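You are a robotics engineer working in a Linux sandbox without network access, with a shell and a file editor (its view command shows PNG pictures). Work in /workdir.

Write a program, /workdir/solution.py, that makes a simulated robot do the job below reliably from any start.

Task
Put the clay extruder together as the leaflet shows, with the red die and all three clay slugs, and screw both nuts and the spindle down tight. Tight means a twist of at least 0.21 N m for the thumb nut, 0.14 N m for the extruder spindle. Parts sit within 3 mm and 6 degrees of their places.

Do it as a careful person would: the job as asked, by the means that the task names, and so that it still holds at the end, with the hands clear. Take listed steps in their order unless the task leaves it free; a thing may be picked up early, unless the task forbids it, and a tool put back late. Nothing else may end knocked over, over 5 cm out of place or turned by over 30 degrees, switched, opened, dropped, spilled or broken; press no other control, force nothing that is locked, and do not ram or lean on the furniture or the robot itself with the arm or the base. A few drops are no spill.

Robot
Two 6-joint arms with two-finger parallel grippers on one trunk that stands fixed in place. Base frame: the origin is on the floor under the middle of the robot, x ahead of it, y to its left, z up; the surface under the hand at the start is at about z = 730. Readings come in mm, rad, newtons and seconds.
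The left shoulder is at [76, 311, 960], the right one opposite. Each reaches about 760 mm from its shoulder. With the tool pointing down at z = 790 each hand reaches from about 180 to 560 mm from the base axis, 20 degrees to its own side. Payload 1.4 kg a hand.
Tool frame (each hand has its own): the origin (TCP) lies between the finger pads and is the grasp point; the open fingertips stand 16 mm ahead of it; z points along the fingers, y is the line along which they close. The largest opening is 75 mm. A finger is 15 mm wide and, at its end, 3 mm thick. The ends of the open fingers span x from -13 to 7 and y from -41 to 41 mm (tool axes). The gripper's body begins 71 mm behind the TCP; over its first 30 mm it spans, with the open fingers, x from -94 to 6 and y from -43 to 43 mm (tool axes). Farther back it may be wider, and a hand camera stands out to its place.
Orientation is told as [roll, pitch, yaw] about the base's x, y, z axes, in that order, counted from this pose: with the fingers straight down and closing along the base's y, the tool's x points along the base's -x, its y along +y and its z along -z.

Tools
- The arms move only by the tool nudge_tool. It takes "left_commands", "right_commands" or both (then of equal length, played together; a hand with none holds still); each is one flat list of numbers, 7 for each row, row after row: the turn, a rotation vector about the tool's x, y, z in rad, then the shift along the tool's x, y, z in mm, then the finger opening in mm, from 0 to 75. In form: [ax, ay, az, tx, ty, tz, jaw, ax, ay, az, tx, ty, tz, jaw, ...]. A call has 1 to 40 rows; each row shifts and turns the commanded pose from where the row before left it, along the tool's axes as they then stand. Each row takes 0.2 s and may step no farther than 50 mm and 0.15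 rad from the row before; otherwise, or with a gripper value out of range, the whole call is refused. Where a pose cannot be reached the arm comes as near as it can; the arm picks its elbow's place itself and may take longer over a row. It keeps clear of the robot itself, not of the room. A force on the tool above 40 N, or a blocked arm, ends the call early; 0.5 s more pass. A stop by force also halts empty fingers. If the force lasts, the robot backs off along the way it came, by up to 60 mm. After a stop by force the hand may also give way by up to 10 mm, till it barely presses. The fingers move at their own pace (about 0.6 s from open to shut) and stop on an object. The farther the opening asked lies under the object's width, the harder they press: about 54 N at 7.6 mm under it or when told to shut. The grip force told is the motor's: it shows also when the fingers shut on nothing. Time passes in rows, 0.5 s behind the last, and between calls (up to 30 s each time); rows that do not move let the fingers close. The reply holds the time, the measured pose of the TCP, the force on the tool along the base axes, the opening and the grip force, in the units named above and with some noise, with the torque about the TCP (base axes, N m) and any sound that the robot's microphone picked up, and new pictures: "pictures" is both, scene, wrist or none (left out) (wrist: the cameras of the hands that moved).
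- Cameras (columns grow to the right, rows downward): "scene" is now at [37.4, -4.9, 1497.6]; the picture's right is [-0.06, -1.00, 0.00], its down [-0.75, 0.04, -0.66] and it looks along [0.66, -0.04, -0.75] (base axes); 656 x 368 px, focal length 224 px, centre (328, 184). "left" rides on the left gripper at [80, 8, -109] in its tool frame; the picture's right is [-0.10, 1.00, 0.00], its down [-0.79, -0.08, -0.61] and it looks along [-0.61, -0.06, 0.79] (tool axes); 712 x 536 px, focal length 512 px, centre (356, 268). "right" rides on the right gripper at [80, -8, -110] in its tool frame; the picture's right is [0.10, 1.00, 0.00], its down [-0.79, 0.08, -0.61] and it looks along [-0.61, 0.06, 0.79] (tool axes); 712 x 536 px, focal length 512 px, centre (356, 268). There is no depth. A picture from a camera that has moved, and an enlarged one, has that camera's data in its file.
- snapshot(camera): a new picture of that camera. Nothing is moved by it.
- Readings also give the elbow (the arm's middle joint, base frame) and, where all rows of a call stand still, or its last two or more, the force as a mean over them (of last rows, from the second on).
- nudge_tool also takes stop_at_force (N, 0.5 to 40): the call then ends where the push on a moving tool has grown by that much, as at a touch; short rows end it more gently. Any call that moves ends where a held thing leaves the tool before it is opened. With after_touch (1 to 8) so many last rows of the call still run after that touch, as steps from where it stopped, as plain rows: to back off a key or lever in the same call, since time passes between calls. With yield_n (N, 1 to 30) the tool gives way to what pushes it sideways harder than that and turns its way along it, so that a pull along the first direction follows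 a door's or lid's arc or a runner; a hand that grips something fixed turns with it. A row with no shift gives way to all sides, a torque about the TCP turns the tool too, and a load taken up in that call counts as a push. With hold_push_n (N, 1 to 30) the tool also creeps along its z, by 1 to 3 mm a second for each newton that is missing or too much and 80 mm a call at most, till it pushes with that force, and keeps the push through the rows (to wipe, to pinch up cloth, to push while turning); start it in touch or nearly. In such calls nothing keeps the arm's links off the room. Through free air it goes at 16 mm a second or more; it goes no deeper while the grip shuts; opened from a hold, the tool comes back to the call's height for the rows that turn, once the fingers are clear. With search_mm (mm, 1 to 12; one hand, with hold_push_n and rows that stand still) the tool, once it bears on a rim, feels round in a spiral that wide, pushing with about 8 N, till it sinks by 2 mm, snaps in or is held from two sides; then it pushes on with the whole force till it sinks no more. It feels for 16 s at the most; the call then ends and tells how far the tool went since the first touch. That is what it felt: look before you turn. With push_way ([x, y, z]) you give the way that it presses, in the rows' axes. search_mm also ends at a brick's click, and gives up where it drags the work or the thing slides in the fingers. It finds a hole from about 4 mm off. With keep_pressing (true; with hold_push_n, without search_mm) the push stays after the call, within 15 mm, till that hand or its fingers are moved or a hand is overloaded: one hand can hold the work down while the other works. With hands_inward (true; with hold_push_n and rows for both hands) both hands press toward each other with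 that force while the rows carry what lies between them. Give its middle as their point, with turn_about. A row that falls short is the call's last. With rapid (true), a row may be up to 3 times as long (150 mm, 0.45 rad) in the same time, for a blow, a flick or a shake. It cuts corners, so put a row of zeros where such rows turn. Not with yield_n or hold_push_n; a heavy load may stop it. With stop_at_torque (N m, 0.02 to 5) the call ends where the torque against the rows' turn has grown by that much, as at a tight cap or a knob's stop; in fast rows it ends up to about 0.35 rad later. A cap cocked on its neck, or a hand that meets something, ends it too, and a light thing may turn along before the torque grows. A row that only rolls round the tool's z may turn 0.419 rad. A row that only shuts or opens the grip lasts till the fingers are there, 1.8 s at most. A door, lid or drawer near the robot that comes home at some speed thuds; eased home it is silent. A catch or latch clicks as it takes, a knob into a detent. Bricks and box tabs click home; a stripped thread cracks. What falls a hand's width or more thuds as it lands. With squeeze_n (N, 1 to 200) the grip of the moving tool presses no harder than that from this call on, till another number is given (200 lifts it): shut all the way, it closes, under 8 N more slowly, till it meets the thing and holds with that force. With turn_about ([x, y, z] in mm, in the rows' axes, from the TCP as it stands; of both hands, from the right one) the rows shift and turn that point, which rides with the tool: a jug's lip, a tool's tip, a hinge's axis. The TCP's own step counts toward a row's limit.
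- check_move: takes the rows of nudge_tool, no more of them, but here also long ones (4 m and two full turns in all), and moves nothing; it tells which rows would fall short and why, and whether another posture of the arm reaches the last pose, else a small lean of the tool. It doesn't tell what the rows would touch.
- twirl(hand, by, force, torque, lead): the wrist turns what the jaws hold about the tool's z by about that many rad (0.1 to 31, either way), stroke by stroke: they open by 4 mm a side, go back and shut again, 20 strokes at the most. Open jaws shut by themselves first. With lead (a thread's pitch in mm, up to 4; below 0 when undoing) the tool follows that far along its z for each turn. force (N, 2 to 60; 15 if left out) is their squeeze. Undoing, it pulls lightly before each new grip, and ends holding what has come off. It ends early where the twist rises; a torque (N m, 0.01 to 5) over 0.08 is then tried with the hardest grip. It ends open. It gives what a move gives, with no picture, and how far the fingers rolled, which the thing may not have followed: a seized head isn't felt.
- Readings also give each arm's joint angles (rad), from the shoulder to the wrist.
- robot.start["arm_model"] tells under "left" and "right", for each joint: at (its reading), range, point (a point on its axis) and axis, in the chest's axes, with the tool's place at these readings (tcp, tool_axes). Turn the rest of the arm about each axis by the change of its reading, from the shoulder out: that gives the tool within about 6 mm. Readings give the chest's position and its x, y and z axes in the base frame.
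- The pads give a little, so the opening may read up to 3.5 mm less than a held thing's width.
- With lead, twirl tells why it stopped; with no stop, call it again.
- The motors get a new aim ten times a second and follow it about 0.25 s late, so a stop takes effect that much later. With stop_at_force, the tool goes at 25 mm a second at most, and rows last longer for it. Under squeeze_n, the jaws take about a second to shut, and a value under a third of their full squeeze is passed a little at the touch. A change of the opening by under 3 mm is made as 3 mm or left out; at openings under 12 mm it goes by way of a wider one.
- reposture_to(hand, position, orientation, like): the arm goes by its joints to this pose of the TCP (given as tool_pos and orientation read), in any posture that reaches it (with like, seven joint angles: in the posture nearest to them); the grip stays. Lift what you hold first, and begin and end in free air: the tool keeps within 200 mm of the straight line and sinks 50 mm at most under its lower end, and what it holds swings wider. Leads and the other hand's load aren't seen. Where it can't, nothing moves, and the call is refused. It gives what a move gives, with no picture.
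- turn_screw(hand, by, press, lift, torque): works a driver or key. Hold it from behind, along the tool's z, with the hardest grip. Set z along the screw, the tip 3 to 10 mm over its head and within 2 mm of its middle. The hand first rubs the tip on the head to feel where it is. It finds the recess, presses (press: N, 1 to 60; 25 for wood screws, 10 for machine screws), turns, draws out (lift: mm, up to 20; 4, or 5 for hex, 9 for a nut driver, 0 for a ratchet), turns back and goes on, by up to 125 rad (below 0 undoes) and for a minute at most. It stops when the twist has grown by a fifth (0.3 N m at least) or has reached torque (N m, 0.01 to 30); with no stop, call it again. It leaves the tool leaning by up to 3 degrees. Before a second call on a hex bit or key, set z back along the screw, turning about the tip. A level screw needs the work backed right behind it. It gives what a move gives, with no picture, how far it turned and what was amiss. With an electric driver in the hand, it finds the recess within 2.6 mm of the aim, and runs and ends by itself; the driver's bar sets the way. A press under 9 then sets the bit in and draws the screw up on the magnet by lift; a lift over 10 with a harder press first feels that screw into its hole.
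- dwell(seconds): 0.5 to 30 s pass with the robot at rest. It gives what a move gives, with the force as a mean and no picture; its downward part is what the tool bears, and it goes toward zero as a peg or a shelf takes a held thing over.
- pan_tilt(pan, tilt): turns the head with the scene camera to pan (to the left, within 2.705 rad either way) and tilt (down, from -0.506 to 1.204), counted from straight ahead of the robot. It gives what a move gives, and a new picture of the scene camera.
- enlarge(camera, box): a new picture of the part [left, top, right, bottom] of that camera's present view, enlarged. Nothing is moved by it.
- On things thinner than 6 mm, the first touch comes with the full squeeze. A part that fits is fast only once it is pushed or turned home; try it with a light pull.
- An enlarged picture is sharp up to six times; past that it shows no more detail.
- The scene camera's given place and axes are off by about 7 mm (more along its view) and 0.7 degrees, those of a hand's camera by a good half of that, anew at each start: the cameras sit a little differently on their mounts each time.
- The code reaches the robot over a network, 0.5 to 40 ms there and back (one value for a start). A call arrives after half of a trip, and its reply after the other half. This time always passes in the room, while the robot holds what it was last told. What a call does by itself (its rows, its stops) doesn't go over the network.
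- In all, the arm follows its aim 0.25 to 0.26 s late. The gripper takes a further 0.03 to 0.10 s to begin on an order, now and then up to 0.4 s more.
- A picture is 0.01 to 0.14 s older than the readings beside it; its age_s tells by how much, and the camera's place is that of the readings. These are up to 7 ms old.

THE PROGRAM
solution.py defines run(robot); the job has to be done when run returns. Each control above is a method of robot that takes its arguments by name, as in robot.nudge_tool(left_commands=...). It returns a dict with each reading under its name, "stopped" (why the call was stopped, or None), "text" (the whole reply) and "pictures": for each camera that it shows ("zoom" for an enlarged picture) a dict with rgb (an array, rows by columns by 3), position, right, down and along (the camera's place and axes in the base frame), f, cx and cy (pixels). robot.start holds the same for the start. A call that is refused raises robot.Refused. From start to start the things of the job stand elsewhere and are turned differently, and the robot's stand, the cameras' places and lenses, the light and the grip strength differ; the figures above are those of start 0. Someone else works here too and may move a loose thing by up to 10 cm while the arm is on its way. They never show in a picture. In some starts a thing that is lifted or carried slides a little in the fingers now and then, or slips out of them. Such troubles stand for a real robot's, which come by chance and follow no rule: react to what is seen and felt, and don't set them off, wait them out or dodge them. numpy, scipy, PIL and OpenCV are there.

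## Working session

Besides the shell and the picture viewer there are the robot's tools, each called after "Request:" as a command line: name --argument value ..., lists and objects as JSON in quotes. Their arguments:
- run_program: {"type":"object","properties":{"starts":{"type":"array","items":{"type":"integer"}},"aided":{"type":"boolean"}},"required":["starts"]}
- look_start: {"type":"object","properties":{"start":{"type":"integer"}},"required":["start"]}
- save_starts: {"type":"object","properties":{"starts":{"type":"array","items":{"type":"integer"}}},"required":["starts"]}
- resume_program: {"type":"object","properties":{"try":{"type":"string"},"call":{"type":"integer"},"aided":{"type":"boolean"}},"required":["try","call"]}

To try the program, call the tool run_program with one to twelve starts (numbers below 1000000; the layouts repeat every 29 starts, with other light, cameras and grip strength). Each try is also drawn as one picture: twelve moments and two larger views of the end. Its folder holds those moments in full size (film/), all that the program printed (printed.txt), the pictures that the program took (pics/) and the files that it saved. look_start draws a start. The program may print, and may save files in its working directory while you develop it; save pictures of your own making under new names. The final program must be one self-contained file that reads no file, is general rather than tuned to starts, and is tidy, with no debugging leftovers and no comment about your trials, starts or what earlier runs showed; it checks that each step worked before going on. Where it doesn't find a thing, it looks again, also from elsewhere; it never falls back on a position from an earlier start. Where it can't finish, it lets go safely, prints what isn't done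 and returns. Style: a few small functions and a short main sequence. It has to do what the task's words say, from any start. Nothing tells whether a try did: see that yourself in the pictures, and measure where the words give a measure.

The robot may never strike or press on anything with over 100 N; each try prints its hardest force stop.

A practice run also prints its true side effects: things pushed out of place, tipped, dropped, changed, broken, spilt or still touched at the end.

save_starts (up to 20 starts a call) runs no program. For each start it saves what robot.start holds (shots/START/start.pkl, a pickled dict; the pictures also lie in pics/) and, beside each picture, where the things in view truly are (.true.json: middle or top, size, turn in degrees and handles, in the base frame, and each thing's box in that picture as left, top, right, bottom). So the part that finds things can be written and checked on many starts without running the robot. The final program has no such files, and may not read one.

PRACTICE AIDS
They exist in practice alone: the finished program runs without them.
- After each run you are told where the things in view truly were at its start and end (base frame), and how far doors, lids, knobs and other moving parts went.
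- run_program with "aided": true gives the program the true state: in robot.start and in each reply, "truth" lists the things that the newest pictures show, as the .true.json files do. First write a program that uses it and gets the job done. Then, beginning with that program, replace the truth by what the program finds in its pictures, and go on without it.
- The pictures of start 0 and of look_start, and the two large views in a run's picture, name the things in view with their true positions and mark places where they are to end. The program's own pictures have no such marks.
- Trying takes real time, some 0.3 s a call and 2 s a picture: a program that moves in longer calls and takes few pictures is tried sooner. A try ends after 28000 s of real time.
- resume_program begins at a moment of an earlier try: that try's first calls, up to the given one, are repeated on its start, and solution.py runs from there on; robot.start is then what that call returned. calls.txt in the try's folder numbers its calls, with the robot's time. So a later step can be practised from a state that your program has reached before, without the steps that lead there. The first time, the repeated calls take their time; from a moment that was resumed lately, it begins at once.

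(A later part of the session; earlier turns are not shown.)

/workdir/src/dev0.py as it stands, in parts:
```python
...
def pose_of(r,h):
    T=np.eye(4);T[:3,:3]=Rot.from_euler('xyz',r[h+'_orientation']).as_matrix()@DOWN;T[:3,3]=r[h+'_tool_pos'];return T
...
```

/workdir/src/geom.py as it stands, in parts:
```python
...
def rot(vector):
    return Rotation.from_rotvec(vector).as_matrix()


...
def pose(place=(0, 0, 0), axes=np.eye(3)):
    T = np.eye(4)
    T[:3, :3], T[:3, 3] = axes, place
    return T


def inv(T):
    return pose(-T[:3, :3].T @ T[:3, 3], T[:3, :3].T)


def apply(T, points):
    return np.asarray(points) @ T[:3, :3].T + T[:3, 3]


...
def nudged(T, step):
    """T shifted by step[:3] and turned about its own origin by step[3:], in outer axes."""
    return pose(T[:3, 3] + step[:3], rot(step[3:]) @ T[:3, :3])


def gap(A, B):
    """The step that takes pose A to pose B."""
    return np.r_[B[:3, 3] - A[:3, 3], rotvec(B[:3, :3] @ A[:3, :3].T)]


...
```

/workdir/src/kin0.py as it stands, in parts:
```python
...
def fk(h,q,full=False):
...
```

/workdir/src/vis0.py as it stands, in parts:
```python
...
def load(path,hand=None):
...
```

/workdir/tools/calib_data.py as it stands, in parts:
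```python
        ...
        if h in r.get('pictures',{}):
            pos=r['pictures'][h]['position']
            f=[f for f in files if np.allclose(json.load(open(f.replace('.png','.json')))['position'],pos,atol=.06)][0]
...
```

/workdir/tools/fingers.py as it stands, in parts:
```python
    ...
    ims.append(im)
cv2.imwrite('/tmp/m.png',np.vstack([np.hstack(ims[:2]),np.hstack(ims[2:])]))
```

```bash
cd /workdir; python3 -c "
import pickle,numpy as np
np.set_printoptions(suppress=True,precision=2,linewidth=200)
L=pickle.load(open('runs/007_start0/log.pkl','rb'))
for i in (24,25):
  print(np.array(L[i][1]['right_commands']).reshape(-1,7).shape,L[i][1]['right_commands'][:7]);print(L[i][2]['stopped']);print('\n'.join(l for l in L[i][2]['text'].split('\n') if not l.startswith(('left','chest','head'))))
"
cat > tools/errmodel.py <<'E'
import sys,pickle;sys.path.insert(0,'src')
from geom import *
from kin0 import fk
from scipy.optimize import least_squares
np.set_printoptions(suppress=True,precision=2,linewidth=200)
D=pickle.load(open('tools/cal_0.pkl','rb'))+pickle.load(open('tools/cal_14.pkl','rb'))
def grav(h,q):
    T,P,A,Rs=fk(h,q,True)
    com=[None,(P[1]+P[2])/2,(P[2]+P[3])/2,(P[3]+P[4])/2,P[4],P[4]+T[:3,2]*70];m=[0,1.4,1,.45,.4,.75]
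    return np.array([sum(np.cross(com[k]-P[j],[0,0,-9.8*m[k]])@A[j] for k in range(max(j,1),6))/1000 for j in range(6)])
groups={}
for d in D:
    if d['sc']>0.68: d['g']=grav(d['h'],d['q']);groups.setdefault((d['s'],d['h']),[]).append(d)
def run(name,n,dq,extra=False):
    print(name)
    for key,G in groups.items():
        def res(x,full=False):
            r=[]
            for d in G:
                T=fk(d['h'],d['q']+dq(x[18:],d))@inv(fk(d['h'],d['q']))@d['T']
                C=nudged(T@nudged(inv(d['T'])@d['told'],x[:6]*[1,1,1,.01,.01,.01]),np.zeros(6))
                C=pose(x[6:9],rot(x[9:12]*.01))@C
                tip=pose([0,-20,200])
                r.append(gap(C@tip,d['cam']@tip)*[1,1,1,200,200,200])
            if full: return np.array(r)
            return np.r_[np.ravel(r),x[:6]/[3,3,3,.4,.4,.4]*.3,x[6:18]*(.05 if extra else 30),x[18:]*.05]
        o=least_squares(res,np.zeros(18+n),loss='soft_l1',f_scale=1.5);r=res(o.x,True)
        print(key,len(G),'rms',np.sqrt((r**2).mean(0)),'mount',o.x[:6],o.x[6:12] if extra else '',o.x[18:])
if __name__=='__main__':
  R=np.pi/180
  run('offsets',6,lambda x,d:x*R)
  run('offsets+grav',11,lambda x,d:(x[:6]+np.r_[0,x[6:]]*d['g'])*R)
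  run('offsets+gain',12,lambda x,d:(x[:6]+x[6:]*(d['q']-[0,0,1.57,1,1.57,0]))*R)
E
time python3 tools/errmodel.py
```

```text
(10, 7) [0.003207083939590194, -0.051733917671665075, -0.057480109294273385, -5.5388231960531895, 36.55766283803908, 5.80496071108355, 75.0]
None
clock: 37.5
right_tool_pos: [221.4, -299.2, 917.2]
right_orientation: [-0.029, -0.194, 0.227]
right_wrist_force: [0.8, 0.1, 0.4]
right_wrist_torque: [0.02, 0.01, 0.01]
right_opening: 75.0
right_finger_force: 0.1
right_joint angles: [0.047, -0.44, 0.0, 2.402, 0.984, 1.566, -0.176]
right_elbow: [-32.1, -304.0, 1199.1]
right hand out of reach, approached as far as the arm can: row 4 (row 4: the arm would meet the robot's body; short by 6.0 mm and 0.017 rad)
right joints allow a turn about the tool's z of: [0.0, -1.745]
(11, 7) [-0.07673142429508344, -0.041005583710582064, -0.09346182751092041, -10.997142088629131, -17.485685692902717, 4.426254129068901, 75.0]
None
clock: 39.9
right_tool_pos: [356.0, -430.4, 903.2]
right_orientation: [0.298, -0.686, 1.063]
right_wrist_force: [-1.5, 1.5, -0.3]
right_wrist_torque: [0.0, -0.02, 0.0]
right_opening: 75.0
right_finger_force: 0.0
right_joint angles: [-0.606, 0.559, 0.0, 1.503, 1.522, 0.96, -1.916]
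right_elbow: [192.1, -391.1, 1184.0]
right hand out of reach, approached as far as the arm can: row 9 (row 9: joint 4 at its end (1 is at the shoulder); short by 4.0 mm and 0.017 rad)
right joints allow a turn about the tool's z of: [0.349, 0.0]
offsets
(0, 'left') 10 rms [0.78 0.71 0.7  0.76 0.54 0.91] mount [ 4.75  1.1  -5.72 -0.55 -0.15 -0.03]  [ 0.86 -0.48  0.84 -0.96  2.33  1.43]
(0, 'right') 6 rms [3.68 0.7  1.75 0.83 1.09 0.48] mount [-6.96 -0.64  8.15  0.62 -0.77  0.02]  [ 0.28  0.11  0.17  1.11 -0.51 -0.93]
(7, 'left') 12 rms [0.83 1.64 0.97 1.04 0.56 0.41] mount [-2.75 -2.95  4.75 -1.08 -0.47  0.01]  [-0.65  0.39 -0.63  1.96  0.25  2.39]
(7, 'right') 20 rms [1.77 1.55 2.01 0.86 0.92 1.4 ] mount [ 4.44 -0.    2.37 -0.07 -0.06  0.06]  [-1.09  0.7   0.83  0.95 -1.89 -3.23]
(14, 'left') 20 rms [0.85 1.06 1.96 0.58 0.54 0.69] mount [ 2.13  0.88 -4.82 -0.51 -0.47 -0.09]  [ 0.26  1.18 -0.5   1.7  -1.47 -2.37]
(14, 'right') 20 rms [1.18 1.07 1.58 0.69 1.17 0.66] mount [ 6.73  0.96 -4.02  0.71 -1.35 -0.  ]  [ 0.6   0.57  0.09  0.1   1.18 -5.5 ]
(22, 'left') 20 rms [1.43 0.73 1.72 0.74 0.63 0.74] mount [-2.19 -2.8  -4.04 -0.9  -1.28  0.03]  [-0.39 -0.04  1.03 -2.07 -0.62 -0.61]
(22, 'right') 20 rms [1.23 0.83 1.33 0.63 0.79 0.88] mount [ 5.09  2.19 -1.52  0.45 -0.73 -0.09]  [ 0.5  -0.11  0.58 -1.44 -0.1  -4.9 ]
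offsets+grav
(0, 'left') 10 rms [0.79 0.8  0.57 0.68 0.43 0.89] mount [ 4.6   0.84 -5.52 -0.37 -0.17 -0.03]  [ 0.85 -0.56  0.36 -1.09  2.25  1.39  0.01  0.09  0.34 -0.22  0.  ]
(0, 'right') 6 rms [2.31 0.82 1.92 0.55 0.69 0.44] mount [-7.51 -0.09  7.49  0.35 -0.79  0.02]  [ 0.36  0.55  0.86  0.83  0.16 -0.82 -0.04 -0.15  0.61 -2.62  0.  ]
(7, 'left') 12 rms [0.73 1.49 0.83 0.85 0.62 0.43] mount [-2.22 -3.55  1.16 -0.83 -0.67  0.04]  [-0.93  1.19 -2.12  1.14 -0.32  2.07 -0.06  0.36 -0.48 -2.28  0.  ]
(7, 'right') 20 rms [1.48 1.62 1.94 0.89 0.88 1.42] mount [ 4.44 -0.17  2.2  -0.11 -0.12  0.05]  [-1.04  0.9  -1.59  1.06 -1.83 -3.17 -0.02  0.43 -0.2   0.1   0.  ]
(14, 'left') 20 rms [0.82 0.94 1.63 0.54 0.57 0.67] mount [ 2.27  0.75 -3.97 -0.48 -0.64 -0.08]  [ 0.28  1.37 -2.19  1.83 -1.47 -2.35 -0.02  0.28  0.27  0.5   0.  ]
(14, 'right') 20 rms [0.93 0.97 1.23 0.67 0.77 0.69] mount [ 6.22  0.87 -3.84  0.65 -1.56 -0.02]  [ 0.66  0.6  -2.09  0.06  1.24 -5.4   0.    0.41  0.18  0.12  0.  ]
(22, 'left') 20 rms [1.12 0.71 1.76 0.74 0.89 0.7 ] mount [-2.23 -2.96 -3.22 -0.87 -1.45  0.04]  [-0.51 -0.88 -0.37 -1.89 -0.7  -0.73  0.07  0.29  0.03  1.11  0.  ]
(22, 'right') 20 rms [1.18 0.85 1.3  0.64 0.81 0.83] mount [ 5.38  2.34 -0.56  0.48 -0.94 -0.1 ]  [ 0.54 -0.66  0.45 -1.36 -0.08 -4.85  0.06  0.02  0.42  0.49  0.  ]
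offsets+gain
(0, 'left') 10 rms [0.96 0.66 0.48 0.61 0.47 0.73] mount [ 5.34  1.64 -5.84 -0.43  0.2  -0.06]  [ 0.72 -0.71  1.28 -1.12  2.27  1.37  0.2  -0.4  -0.6  -0.59  0.41 -0.1 ]
(0, 'right') 6 rms [1.14 0.81 1.52 0.65 0.67 0.84] mount [-3.82  2.6   6.31  1.3  -1.22 -0.04]  [ 0.06  1.43 -1.09  1.36 -0.82 -1.3  -1.75 -0.85  0.11 -0.36 -0.47 -0.56]
(7, 'left') 12 rms [0.9  1.16 0.84 0.86 0.63 0.53] mount [-2.03 -4.47  3.39 -0.7  -1.2   0.06]  [-0.49  1.01 -0.82  1.62 -0.25  2.51 -0.62 -0.47  0.21 -0.4   0.32 -0.33]
(7, 'right') 20 rms [1.5  1.67 1.73 0.96 0.86 1.41] mount [ 4.3  -0.17  1.51 -0.1  -0.03  0.04]  [-1.13  0.93  1.16  0.61 -1.82 -3.17  0.13 -0.99 -0.72 -0.41  0.15 -0.01]
(14, 'left') 20 rms [0.83 0.75 1.61 0.53 0.57 0.64] mount [ 3.65  0.44 -6.01 -0.51 -0.64 -0.08]  [-0.22  1.79 -0.63  1.53 -1.44 -2.26 -0.73 -1.11 -0.53 -0.44 -0.38 -0.41]
(14, 'right') 20 rms [1.13 1.04 1.47 0.7  0.68 0.67] mount [ 7.09  1.16 -3.2   0.71 -1.59 -0.01]  [ 0.61  0.62  0.17  0.21  1.22 -5.43  0.06 -0.83 -0.58 -0.8   0.03 -0.01]
(22, 'left') 20 rms [0.91 0.54 1.76 0.69 0.67 0.7 ] mount [-2.87 -3.31 -3.78 -0.91 -1.24  0.07]  [-0.19 -0.59  1.89 -2.27 -0.71 -0.73  0.47 -0.45 -0.91 -0.61 -0.07  0.07]
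(22, 'right') 20 rms [1.23 0.83 1.38 0.59 0.74 0.85] mount [ 5.35  2.55 -0.43  0.43 -0.9  -0.08]  [ 0.44 -0.49  0.88 -1.29 -0.04 -4.84  0.24  0.   -0.5  -0.7  -0.07  0.09]
real	0m37.634s
user	0m35.363s
sys	0m0.099s
```

```bash
cd /workdir; cat > tools/errmodel2.py <<'E'
import sys;sys.path.insert(0,'tools')
from errmodel import *
R=np.pi/180
# linear fit: per-arm offsets + mount, with shared extra terms
def design(d):
    T,P,A,Rs=fk(d['h'],d['q'],True);C=d['told'];p=apply(C,[0,-20,200])
    J=np.r_[np.cross(A,p-P).T,A.T*200]*R
    Rt=T[:3,:3];M=np.block([[Rt,np.cross(Rt.T,p-C[:3,3]).T*R],[np.zeros((3,3)),Rt*200*R]])
    tip=pose([0,-20,200]);y=gap(C@tip,d['cam']@tip)*[1,1,1,200,200,200]
    return J,M,y
keys=[k for k in groups if len(groups[k])>9]
def fit(name,shared,own=None):
    # nonlinear offsets first
    ns=shared(*base[keys[0]][0]).shape[1];no=own(*base[keys[0]][0]).shape[1] if own else 0
    n=12+no;N=n*len(keys)+ns;A=[];Y=[]
    for i,k in enumerate(keys):
        for (d,J),(M,y) in zip(base[k],rest[k]):
            a=np.zeros((6,N));a[:,i*n:i*n+6]=J;a[:,i*n+6:i*n+12]=M;a[:,N-ns:]=shared(d,J)
            if own:a[:,i*n+12:i*n+n]=own(d,J)
            A.append(a);Y.append(y)
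    A=np.concatenate(A);Y=np.concatenate(Y);w=np.ones(len(Y))
    for it in range(8):
        x=np.linalg.solve(A.T@(A*w[:,None])+np.eye(N)*.05,A.T@(w*Y));r=Y-A@x;w=1/(1+(r/1.5)**2)
    print(name,'med',np.median(np.abs(r.reshape(-1,6)),0)*1.48,'shared',x[N-ns:])
    if own: print(x[:N-ns].reshape(-1,n)[:,12:])
    return r.reshape(-1,6),x[:N-ns].reshape(-1,n)
base={};rest={}
for k in keys:
    G=groups[k];x=np.zeros(12)
    for it in range(3):
        L=[]
        for d in G:
            q=d['q']+x[:6]*R;T=fk(d['h'],q)@inv(fk(d['h'],d['q']))@d['T']
            L.append(design(dict(d,q=q,told=T@nudged(inv(d['T'])@d['told'],x[6:]*[1,1,1,R,R,R]))))
        A=np.concatenate([np.c_[J,M] for J,M,y in L]);Y=np.concatenate([y for J,M,y in L])
        if it<2: x+=np.linalg.solve(A.T@A+np.eye(12)*.1,A.T@Y)
    base[k]=[(d,l[0]) for d,l in zip(G,L)];rest[k]=[l[1:] for l in L]
gr=lambda d,J:(J*d['g'])[:,1:5]
bl=lambda d,J:J*np.sign(d['q']-d['q0'])
sg=lambda d,J:J*np.tanh(d['g']/.03)
fit('none',lambda d,J:np.zeros((6,1)))
fit('grav',gr)
fit('grav+backlash',lambda d,J:np.c_[gr(d,J),bl(d,J)])
fit('grav+sign g',lambda d,J:np.c_[gr(d,J),sg(d,J)])
sc=lambda d,J:np.r_[(d['told'][:3,3]-[470,0,800])*.01,0,0,0][:,None]
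r,x=fit('all',lambda d,J:np.c_[gr(d,J),bl(d,J),sg(d,J),sc(d,J)])
fit('own grav',lambda d,J:np.c_[gr(d,J),bl(d,J),sg(d,J),sc(d,J)],gr)
fit('own gain',lambda d,J:np.c_[gr(d,J),bl(d,J),sg(d,J),sc(d,J)],lambda d,J:J*(d['q']-[0,0,1.57,1,1.57,0]))
fit('own base',lambda d,J:np.c_[gr(d,J),bl(d,J),sg(d,J),sc(d,J)],lambda d,J:np.c_[np.eye(6)[:,:3],np.r_[np.cross(np.eye(3)[:2],d['told'][:3,3]-[60,0,960]).T,np.eye(3)[:,:2]*200]*R])
E
python3 tools/errmodel2.py
```

```text
none med [1.07 1.   1.48 0.84 0.73 0.82] shared [0.]
grav med [0.96 1.01 1.31 0.78 0.67 0.82] shared [0.02 0.27 0.18 0.29]
grav+backlash med [0.9  0.84 1.25 0.81 0.65 0.62] shared [ 0.02  0.24  0.19 -0.   -0.02 -0.04 -0.05 -0.04 -0.09 -0.08]
grav+sign g med [0.89 0.95 1.32 0.81 0.6  0.84] shared [ 0.02  0.25  0.08 -0.25  0.   -0.11 -1.28  0.09  0.13  0.  ]
all med [0.85 0.91 1.32 0.75 0.61 0.73] shared [ 0.02  0.22  0.06 -0.48 -0.01 -0.03 -0.04 -0.03 -0.07 -0.08  0.   -0.14 -1.13  0.09  0.11  0.   -0.37]
own grav med [0.82 0.83 1.24 0.7  0.66 0.71] shared [ 0.01  0.18  0.03 -0.55 -0.01 -0.03 -0.04 -0.03 -0.06 -0.08  0.   -0.09 -1.05  0.07  0.1   0.   -0.4 ]
[[ 0.01 -0.1   0.28 -0.41]
 [-0.07  0.08 -0.32 -1.52]
 [-0.    0.16 -0.3   0.  ]
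 [-0.03  0.01  0.09  0.01]
 [-0.    0.07  0.2   0.08]
 [ 0.07  0.12 -0.22  0.77]
 [ 0.04 -0.16  0.3   0.52]]
own gain med [0.78 0.63 1.04 0.63 0.59 0.68] shared [ 0.06  0.27 -0.28 -0.12 -0.02 -0.02 -0.02 -0.01 -0.07 -0.08  0.   -0.4  -1.38  0.07  0.08  0.   -0.58]
[[ 0.28 -0.34 -0.25 -0.77  0.58 -0.04]
 [-0.47 -0.24  0.72 -0.18  0.32 -0.21]
 [ 0.72 -0.55 -0.15 -0.32  0.23  0.3 ]
 [-0.4  -0.8  -0.06 -0.37 -0.08 -0.22]
 [ 0.31 -0.6  -0.27 -0.81  0.13  0.12]
 [ 0.71 -0.36 -0.65 -0.75  0.22  0.2 ]
 [ 0.48 -0.03 -0.21 -0.71  0.08  0.23]]
own base med [0.61 0.7  0.65 0.44 0.5  0.55] shared [ 0.02  0.    0.29  0.16 -0.03 -0.05 -0.04 -0.03 -0.07 -0.11  0.    0.34 -0.17  0.08  0.06 -0.   -0.38]
[[-2.75  2.8   2.16  0.21 -0.85]
 [ 8.35 -1.73 -1.35  0.01 -0.89]
 [ 8.81 -4.59 -2.66 -0.03 -1.1 ]
 [ 6.87  1.13 -1.59  0.14 -0.55]
 [ 1.77  1.58 -1.89 -0.07 -0.92]
 [-4.17  2.38  1.23 -0.09 -0.84]
 [-4.86  1.18  0.06  0.08 -0.91]]
```

```bash
cd /workdir; mkdir -p old; cp src/*.py old/; sed -i "s#'src'#'old'#" tools/{dims,dims2,fingers,calib_data,errmodel}.py; rm src/*; cat > src/geom.py <<'E'
import itertools

import cv2
import numpy as np
from scipy.optimize import least_squares
from scipy.spatial import ConvexHull
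from scipy.spatial.transform import Rotation

X, Y, Z = np.eye(3)
DEG = np.pi / 180


class Trouble(Exception):
    """A step did not work."""


# ---------------------------------------------------------------- poses (4 x 4 matrices; mm, rad)

def norm(v):
    return np.linalg.norm(v, axis=-1)


def unit(v):
    return v / np.maximum(norm(v), 1e-9)[..., None]


def rot(vector):
    return Rotation.from_rotvec(vector).as_matrix()


def rotvec(matrix):
    return Rotation.from_matrix(matrix).as_rotvec()


def pose(place=(0, 0, 0), axes=np.eye(3)):
    """One pose, or a stack of them from stacks of places and axes."""
    T = np.zeros(np.broadcast_shapes(np.shape(place)[:-1], np.shape(axes)[:-2]) + (4, 4))
    T[..., :3, :3], T[..., :3, 3], T[..., 3, 3] = axes, place, 1
    return T


def inv(T):
    return np.linalg.inv(T)


def apply(T, points):
    if T.ndim == 2:
        return np.asarray(points) @ T[:3, :3].T + T[:3, 3]
    return points @ T[..., :3, :3].swapaxes(-1, -2) + T[..., None, :3, 3]


def shifted(T, by):
    return pose(by) @ T


def motion(step, pivot):
    """The motion that turns by step[3:] about the pivot and shifts by step[:3]."""
    R = rot(step[..., 3:])
    return pose(pivot + step[..., :3] - R @ pivot, R)


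def gap(A, B):
    """The shift and the turn that take pose A to pose B."""
    return np.r_[B[:3, 3] - A[:3, 3], rotvec(B[:3, :3] @ A[:3, :3].T)]


def between(A, B, share):
    return motion(np.multiply.outer(share, gap(A, B)), A[:3, 3]) @ A


def swing(a, b):
    """The shortest turn that takes direction a to direction b."""
    return rot(unit(np.cross(a, b)) * np.arccos(np.clip(unit(a) @ unit(b), -1, 1)))


def spin(angle):
    return pose(axes=rot(np.multiply.outer(angle, Z)))


def tilt(T):
    return np.arccos(np.clip(T[2, 2], -1, 1))


def heading(v):
    return np.arctan2(v[..., 1], v[..., 0])


# ---------------------------------------------------------------- shapes

class Solid:
    """An upright box (size is a pair) or cylinder (size is its diameter), with bevels and a bore."""

    def __init__(self, size, low, high, x=0.0, y=0.0, bevel=(0, 0), bore=0.0, mouth=0.0):
        self.half, self.low, self.high, self.middle = np.array(size) / 2, low, high, np.array([x, y])
        self.bevel, self.bore, self.mouth = bevel, bore / 2, mouth

    def distance(self, p):
        x, y = p[..., 0] - self.middle[0], p[..., 1] - self.middle[1]
        r = np.hypot(x, y)
        side = np.maximum(abs(x) - self.half[0], abs(y) - self.half[1]) if self.half.ndim else r - self.half
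        below, above = self.low - p[..., 2], p[..., 2] - self.high
        d = np.maximum(np.maximum(side, below), above)
        d = np.maximum(d, (side + np.maximum(below + self.bevel[0], above + self.bevel[1])) * 0.7071)
        if self.bore:
            d = np.maximum(d, np.maximum(self.bore - r, (self.bore + self.mouth - r + above) * 0.7071))
        return d

    def ring(self, half, inset, z):
        if np.ndim(half):
            corners = np.array([[1, 1], [-1, 1], [-1, -1], [1, -1]])
        else:
            a = np.linspace(0, 2 * np.pi, 48 if half > 9 else 24, endpoint=False)
            corners = np.c_[np.cos(a), np.sin(a)]
        return np.insert(self.middle + (half - inset) * corners, 2, z, axis=1)

    def edges(self):
        """For each edge: its two ends and the normals of the two faces that meet there."""
        under, over = self.bevel
        walls = [(self.half, 1, [(under, self.low), (0, self.low + under), (0, self.high - over), (over, self.high)])]
        if self.bore:
            walls.append((self.bore, -1, [(-self.mouth, self.high), (0, self.high - self.mouth), (0, self.low)]))
        rows = []
        for half, way, profile in walls:
            rings = np.array([self.ring(half, inset, z) for inset, z in dict.fromkeys(profile)])
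            after = np.roll(rings, -1, axis=1)
            faces = unit(np.cross(after[:-1] - rings[:-1], rings[1:] - rings[:-1]))
            lid = np.broadcast_to(way * Z, rings[:1].shape)
            rows.append(np.stack([rings, after, np.r_[-lid, faces], np.r_[faces, lid]], 2))
            if way > 0:
                rows.append(np.stack([rings[:-1], rings[1:], np.roll(faces, 1, axis=1), faces], 2))
        return np.concatenate([r.reshape(-1, 4, 3) for r in rows])


class Hull:
    """The convex solid round some corner points."""

    def __init__(self, corners):
        self.hull = ConvexHull(corners)
        self.planes = np.unique(self.hull.equations.round(5), axis=0)

    def distance(self, p):
        return (p @ self.planes[:, :3].T + self.planes[:, 3]).max(-1)

    def edges(self):
        h = self.hull
        return np.array([[*h.points[np.delete(h.simplices[i], k)], h.equations[i, :3], h.equations[j, :3]]
                         for i, around in enumerate(h.neighbors) for k, j in enumerate(around)
                         if i < j and h.equations[i, :3] @ h.equations[j, :3] < 0.9999])


class Shape:
    """Solids joined into one body, with sample points along its edges."""

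    def __init__(self, *solids, spacing=3.0, shaded=0.0):
        """Edges lower than shaded drown in the shadow of a body that stands on something."""
        self.solids, self.shaded = solids, shaded
        edges = np.concatenate([s.edges() for s in solids])
        length = norm(edges[:, 1] - edges[:, 0])
        count = np.maximum(np.round(length / spacing).astype(int), 1)
        along = np.concatenate([(np.arange(n) + 0.5) / n for n in count])[:, None]
        a, b, face1, face2 = np.repeat(edges, count, axis=0).transpose(1, 0, 2)
        points = a + along * (b - a)
        bare = np.minimum(self.distance(points + 0.4 * face1 - 0.1 * face2),
                          self.distance(points + 0.4 * face2 - 0.1 * face1)) > 0
        self.points, self.tangents, self.face1, self.face2, self.lengths = (
            v[bare] for v in (points, unit(b - a), face1, face2, np.repeat(length / count, count)))
        self.sharp = (self.face1 * self.face2).sum(1) < 0.3
        self.middle = (points.min(0) + points.max(0)) / 2
        self.radius = norm(points - self.middle).max()
        self.skin = self.points[np.unique(np.round(self.points / 7), axis=0, return_index=True)[1]]

    def distance(self, p):
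        return np.min([s.distance(p) for s in self.solids], axis=0)

    def hides(self, points, eye, depth=0.15):
        """Which points lie behind this body as seen from the eye (all in its own axes)."""
        ray = unit(eye - points)
        nearest = ((self.middle - points) * ray).sum(1)
        miss = norm(points + nearest[:, None] * ray - self.middle)
        t, end = np.maximum(nearest - self.radius, 0), np.minimum(nearest + self.radius, norm(eye - points) - 20)
        hidden = np.zeros(len(points), bool)
        live = np.flatnonzero((miss < self.radius) & (t < end))
        while len(live):
            d = self.distance(points[live] + t[live, None] * ray[live])
            hidden[live] = d < -depth
            t[live] += np.maximum(d, 1.0)
            live = live[~hidden[live] & (t[live] < end[live])]
        return hidden


class Thing:
    """A shape at a pose."""

    def __init__(self, kind, T, shape=None, resting=True):
        self.kind, self.pose, self.shape, self.resting = kind, T, shape or SHAPES[kind], resting

    def at(self, T):
        return Thing(self.kind, T, self.shape, self.resting)

    @property
    def middle(self):
        return apply(self.pose, self.shape.middle)

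    @property
    def skin(self):
        return apply(self.pose, self.shape.skin)

    def distance(self, points):
        return self.shape.distance(apply(inv(self.pose), points))

    def hides(self, points, eye, depth=0.15):
        back = inv(self.pose)
        return self.shape.hides(apply(back, points), apply(back, eye), depth)


# ---------------------------------------------------------------- the parts and the robot's hand

TABLE_Z = 730.0
BOARD_THICKNESS = 12.0
POST_X = 56.0
SHOULDER_Z, POST_Z = 159.0, 183.0


def stand_half(side):
    x = side * POST_X
    return [Solid((27.4, 30.2), 11.8, 54.5, x), Solid((16, 25.6), 44.7, 54.5, side * 38),
            Solid(14.8, 54.5, SHOULDER_Z, x), Solid(7.6, SHOULDER_Z, POST_Z, x, bevel=(0, 1))]


SHAPES = {
    "board": Shape(Solid((660, 220), 0, BOARD_THICKNESS), spacing=8, shaded=1),
    "holder": Shape(Solid(44, 0, 34, bore=13.5, mouth=1.5), shaded=1),
    "stand": Shape(Solid((155, 102.5), 0, 11.8), Solid(70, 44, 52, bore=33.8), Solid(70, 52, 56, bore=47.2, mouth=1),
                   *stand_half(-1), *stand_half(1), shaded=3),
    "die": Shape(Solid(46, 0, 14, bevel=(1.2, 1.2)), shaded=2),
    "barrel": Shape(Solid(55, 0, 10, bore=47), Solid(55, 10, 84, bore=39.8, mouth=2), shaded=2),
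    "slug": Shape(Solid(38, 0, 22, bevel=(1, 1)), shaded=2),
    "piston": Shape(Solid(39, 0, 9, bevel=(1, 1)), Solid(22, 9, 23, bevel=(0, 1)), shaded=0),
    "yoke": Shape(Solid((48, 30), 0, 13.5), *(Solid((48, 30), 0, 13.5, x) for x in (-48, 48)),
                  Solid(25.6, 13.5, 19.6, bore=11.9, mouth=1), shaded=1),
    "nut": Shape(Solid(19.8, 0, 4.5), Solid(29, 4.5, 19, bevel=(1.1, 2)), shaded=4),
    "spindle": Shape(Solid(9.3, 0, 15, bevel=(1, 0)), Solid(11.6, 15, 83), Solid(44, 83, 101, bevel=(2, 2))),
}

FINGER_SECTIONS = [(16, -6, 3), (-12.6, -28, 7.4), (-36, -53, 17), (-51, -88, 24), (-62, -88, 25)]  # z, far x, thickness


def finger(side):
    return Shape(*(Hull([(x, side * y, z) for z, far, thick in pair for x in (far, 7.2) for y in (0, thick)])
                   for pair in zip(FINGER_SECTIONS, FINGER_SECTIONS[1:])), spacing=5)


FINGERS = {side: finger(side) for side in (-1, 1)}
PALM = Shape(Solid((101, 86), -88, -62, -43.5), Solid((24, 30), -108, -88, -82), Solid(60, -170, -88, -44), spacing=6)
CAMERA = Shape(Solid((30, 40), -133, -103, 88), Solid((90, 26), -124, -112, 30), spacing=6)
E
cat > src/vision.py <<'E'
from geom import *


# ---------------------------------------------------------------- fitting shapes to pictures

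class View:
    """A picture with its camera's pose and the robot's parts that stand in it."""

    def __init__(self, picture, camera=None, blockers=()):
        self.rgb, self.f = picture["rgb"], picture["f"]
        self.centre = np.array([picture["cx"], picture["cy"]]) - 0.5
        self.pose, self.blockers = told_pose(picture) if camera is None else camera, list(blockers)
        log = np.log(self.rgb.astype(np.float32) + 14)
        light = log.mean(2)
        self.colours = np.dstack([light, 1.6 * (log[..., 0] - log[..., 2]), 3 * (log[..., 1] - light)])
        self.colours = cv2.GaussianBlur(self.colours, (0, 0), 0.8)
        self.edge_maps = {}

    @property
    def eye(self):
        return self.pose[:3, 3]

    def project(self, points):
        q = apply(inv(self.pose), points)
        return self.f * q[..., :2] / np.maximum(q[..., 2:], 1) + self.centre

    def frames(self, points, border=3):
        pixels = self.project(points)
        return ((pixels >= border) & (pixels < np.array(self.rgb.shape[1::-1]) - border)).all(-1)

    def edge_map(self, blur):
        """Each pixel's edge strength (0 to 1), as a vector at twice the angle of the edge's normal."""
        if blur not in self.edge_maps:
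            image = cv2.GaussianBlur(self.colours, (0, 0), 0.5 * blur)
            gx, gy = (cv2.Sobel(image, cv2.CV_32F, *d) * (0.09 * blur) for d in ((1, 0), (0, 1)))
            xx, xy, yy = ((a * b) @ np.ones(3, np.float32) for a, b in ((gx, gx), (gx, gy), (gy, gy)))
            field = np.dstack([xx - yy, 2 * xy]) / (xx + yy + 0.001)[..., None]
            self.edge_maps[blur] = cv2.GaussianBlur(field, (0, 0), 0.6 * blur)
        return self.edge_maps[blur]


def told_pose(picture):
    return pose(picture["position"], rot(rotvec(np.c_[picture["right"], picture["down"], picture["along"]])))


def lookup(image, pixels, border=cv2.BORDER_CONSTANT):
    return cv2.remap(image, pixels.astype(np.float32), None, cv2.INTER_LINEAR, borderMode=border)


def unhidden(points, eye, things, depth=0.15):
    seen = np.ones(len(points), bool)
    for thing in things:
        seen[seen] = ~thing.hides(points[seen], eye, depth)
    return seen


def outline(thing, eye):
    """The edges of a thing that face the eye: points, directions and weights."""
    shape, T = thing.shape, thing.pose
    sight = apply(inv(T), eye) - shape.points
    front1, front2 = (sight * shape.face1).sum(1) > 0, (sight * shape.face2).sum(1) > 0
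    weights = shape.lengths * np.where(front1 != front2, 1.0, 0.4 * (front1 & shape.sharp))
    if thing.resting:
        weights = weights * np.where(shape.points[:, 2] < shape.shaded, 0.1, 1.0)
    i = np.flatnonzero(weights)
    return apply(T, shape.points[i]), shape.tangents[i] @ T[:3, :3].T, weights[i]


def visible_edges(view, things, others):
    points, tangents, weights = (np.concatenate(v) for v in zip(*(outline(t, view.eye) for t in things)))
    seen = view.frames(points)
    seen[seen] = unhidden(points[seen], view.eye, things)
    seen[seen] = unhidden(points[seen], view.eye, others)
    seen[seen] = unhidden(points[seen], view.eye, view.blockers, depth=-0.1)
    return points[seen], tangents[seen], weights[seen]


def edge_normals(view, points, tangents):
    along = unit(view.project(points + 0.5 * tangents) - view.project(points))
    return np.stack([-along[..., 1], along[..., 0]], -1)


def edge_support(view, points, normals, blur):
    """For stacks of edge points: how strong an edge of the right direction the picture has at each."""
    doubled = np.stack([normals[..., 0] ** 2 - normals[..., 1] ** 2, 2 * normals[..., 0] * normals[..., 1]], -1)
    return (lookup(view.edge_map(blur), view.project(points)) * doubled).sum(-1)


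def nearest_edges(view, points, normals, reach):
    """How far along its normal each point's best edge lies (pixels), and how clear that edge is (0 to 1)."""
    steps = np.arange(-reach - 1, reach + 1.01, 0.5)
    across = view.project(points)[:, None] + steps[:, None] * normals[:, None]
    along = normals[:, None, ::-1] * [1.5, -1.5]
    profile = sum(lookup(view.colours, across + k * along, cv2.BORDER_REPLICATE) for k in (-1, 0, 1)) / 3
    slope = norm(profile[:, 2:] - profile[:, :-2])
    before, here, after = slope[:, :-2], slope[:, 1:-1], slope[:, 2:]
    merit = ((here >= before) & (here >= after)) * np.sqrt(here) * np.exp(-(steps[2:-2] / reach) ** 2)
    best = np.arange(len(points)), merit.argmax(1)
    fine = 0.25 * (before - after)[best] / np.minimum((before - 2 * here + after)[best], -1e-6)
    return steps[2:-2][best[1]] + np.clip(fine, -0.25, 0.25), np.minimum(here[best] / 0.05, 1) * (merit[best] > 0)


def rough_guesses(edges, spread, pivot, count=3):
    """A random search for the motions (in units of the spread) that best lay the edges on the pictures."""
    rng, samples, sways = np.random.default_rng(0), [], []
    for view, (points, tangents, weights) in edges:
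        i = rng.choice(len(points), 160, p=weights / weights.sum())
        normals = edge_normals(view, points[i], tangents[i])
        samples.append((view, points[i], normals, np.sqrt(weights.sum())))
        sways.append(edge_slopes(view, points[i], normals, pivot) @ spread)
    sways = np.concatenate(sways)
    stiffness = sways.T @ sways / len(sways)
    guesses = rng.normal(size=(4000, 6)) * 1.2
    for blur in [b for b in (10, 6, 6, 4, 4, 2.5, 2.5) if b < 3 + np.sqrt(np.trace(stiffness))]:
        moves = motion(guesses @ spread.T, pivot)
        merit = sum(share * edge_support(view, apply(moves, points), normals, blur).mean(1)
                    for view, points, normals, share in samples) / sum(s[3] for s in samples)
        ranked = guesses[np.argsort(0.004 * (guesses ** 2).sum(1) - merit)[:400]]
        best = []
        while len(ranked) and len(best) < 25:
            best.append(ranked[0])
            ranked = ranked[(((ranked - ranked[0]) @ stiffness) * (ranked - ranked[0])).sum(1) > (0.4 * blur) ** 2]
        scatter = np.linalg.cholesky(np.linalg.inv(stiffness / (0.3 * blur) ** 2 + 4 * np.eye(6)))
        guesses = np.r_[best, np.repeat(best, 40, axis=0) + rng.normal(size=(40 * len(best), 6)) @ scatter.T]
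    return best[:count]


def edge_slopes(view, points, normals, pivot):
    """Pixels that each edge point moves along its normal, for each mm and rad of a motion."""
    q = apply(inv(view.pose), points)
    slope = np.c_[normals, -(normals * q[:, :2]).sum(1) / q[:, 2]] * view.f / q[:, 2:] @ view.pose[:3, :3].T
    return np.c_[slope, np.cross(points - pivot, slope)]


def polish(edges, spread, pivot, guess, reaches):
    """Robust least squares on the edges near a guess. Gives the better guess and the share of edges that fit."""
    for reach in reaches:
        move, rows = motion(spread @ guess, pivot), []
        for view, (points, tangents, weights) in edges:
            points = apply(move, points)
            normals = edge_normals(view, points, tangents @ move[:3, :3].T)
            noise = np.hypot(0.45, 0.2 * view.f / norm(points - view.eye))
            offsets, clear = nearest_edges(view, points, normals, np.ceil(reach * noise.mean()))
            rows.append((edge_slopes(view, points, normals, pivot) @ spread / noise[:, None], offsets / noise, clear, weights))
        slopes, offsets, clear, weights = (np.concatenate(v) for v in zip(*rows))
        step = np.zeros(6)
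        for _ in range(4):
            trust = weights / 10 * clear / (1 + ((offsets - slopes @ step) / (0.4 * reach)) ** 2) ** 2
            step = np.linalg.solve(slopes.T @ (slopes * trust[:, None]) + np.eye(6), slopes.T @ (trust * offsets) - guess)
        guess = guess + step
    return guess, np.average(clear * np.exp(-0.25 * (offsets - slopes @ step) ** 2), weights=weights)


def fit(views, things, spread, others=(), pivot=None, edges_of=visible_edges):
    """The motion that lays the things' edges on the pictures, and the share of those edges that then fit.

    The spread tells how large a motion is likely: mm along and rad about x, y, z, or a matrix of such columns.
    """
    spread = np.diag(spread) if np.ndim(spread) == 1 else spread
    pivot = things[0].middle if pivot is None else pivot

    def edges_at(guess):
        move = motion(spread @ guess, pivot)
        found = [(v, edges_of(v, [t.at(move @ t.pose) for t in things], others)) for v in views]
        return [(v, (apply(inv(move), p), d @ move[:3, :3], w)) for v, (p, d, w) in found if w.sum() > 15]

    edges = edges_at(np.zeros(6))
    if not edges:
        return np.eye(4), 0.0
    tries = [polish(edges, spread, pivot, guess, (6, 4)) for guess in [np.zeros(6)] + rough_guesses(edges, spread, pivot)]
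    guess = max(tries, key=lambda t: t[1] - 0.004 * t[0] @ t[0])[0]
    guess, score = polish(edges_at(guess) or edges, spread, pivot, guess, (5, 4, 3, 3))
    return motion(spread @ guess, pivot), score


def spread_of(shift, turn, axes=np.eye(3)):
    """A spread from mm along and degrees about the given axes."""
    return np.kron(np.eye(2), axes) * np.r_[np.broadcast_to(shift, 3), np.broadcast_to(turn, 3) * DEG]
E
cat > tools/dv.py <<'E'
import sys,json,glob,pickle,os,time
sys.path.insert(0,'/workdir/src')
from vision import *
np.set_printoptions(suppress=True,precision=2,linewidth=200)
def loadpic(path):
    pic=json.load(open(path.replace('.png','.json')));pic['rgb']=cv2.imread(path)[...,::-1].copy();return pic
def draw(v,things,scale=1,others=(),im=None,col=None):
    if im is None: im=cv2.resize(v.rgb[...,::-1],None,fx=scale,fy=scale,interpolation=cv2.INTER_CUBIC)
    for t in things:
        p,d,w=visible_edges(v,[t],[o for o in list(things)+list(others) if o is not t])
        for q in (v.project(p)+.5)*scale-.5: cv2.circle(im,tuple(np.round(q*16).astype(int)),13,col or (0,255,0),-1,cv2.LINE_AA,4)
    return im
def tile(ims,cols,out='/tmp/m.png'):
    h=max(i.shape[0] for i in ims);w=max(i.shape[1] for i in ims);rows=(len(ims)+cols-1)//cols
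    M=np.zeros((rows*h,cols*w,3),np.uint8)
    for k,i in enumerate(ims): M[k//cols*h:k//cols*h+i.shape[0],k%cols*w:k%cols*w+i.shape[1]]=i
    cv2.imwrite(out,M)
E
cat > /tmp/t.py <<'E'
sys_path=__import__('sys').path.insert(0,'tools')
from dv import *
sys.path.append('old')
from dev0 import pose_of
L=pickle.load(open('runs/005_start0/log.pkl','rb'))
fs=sorted(glob.glob('runs/005_start0/pics/*zoom.png'));k=0;ims=[]
for name,kw,r,_ in L:
    if 'right_tool_pos' in r: last=r
    if name=='enlarge':
        v=View(loadpic(fs[k]));k+=1;T=pose_of(last,'right');o=last['right_opening']
        th=[Thing('f',T@pose([0,s*o/2,0]),FINGERS[s],False) for s in(-1,1)]+[Thing('p',T,PALM,False),Thing('c',T,CAMERA,False)]
        t=time.time();M,sc=fit([v],th[:2],spread_of(6,2));print(sc,time.time()-t)
        ims.append(draw(v,[t.at(M@t.pose) for t in th]))
tile([ims[0],ims[2],ims[3],ims[5]],2)
E
python3 /tmp/t.py
```

```text
0.5831845818225252 0.2987205982208252
0.53916937809995 0.25046586990356445
0.7123341056040553 0.2356727123260498
0.6354760887292268 0.2860121726989746
0.45777559850868865 0.25220704078674316
0.5183956457963417 0.24866843223571777
```

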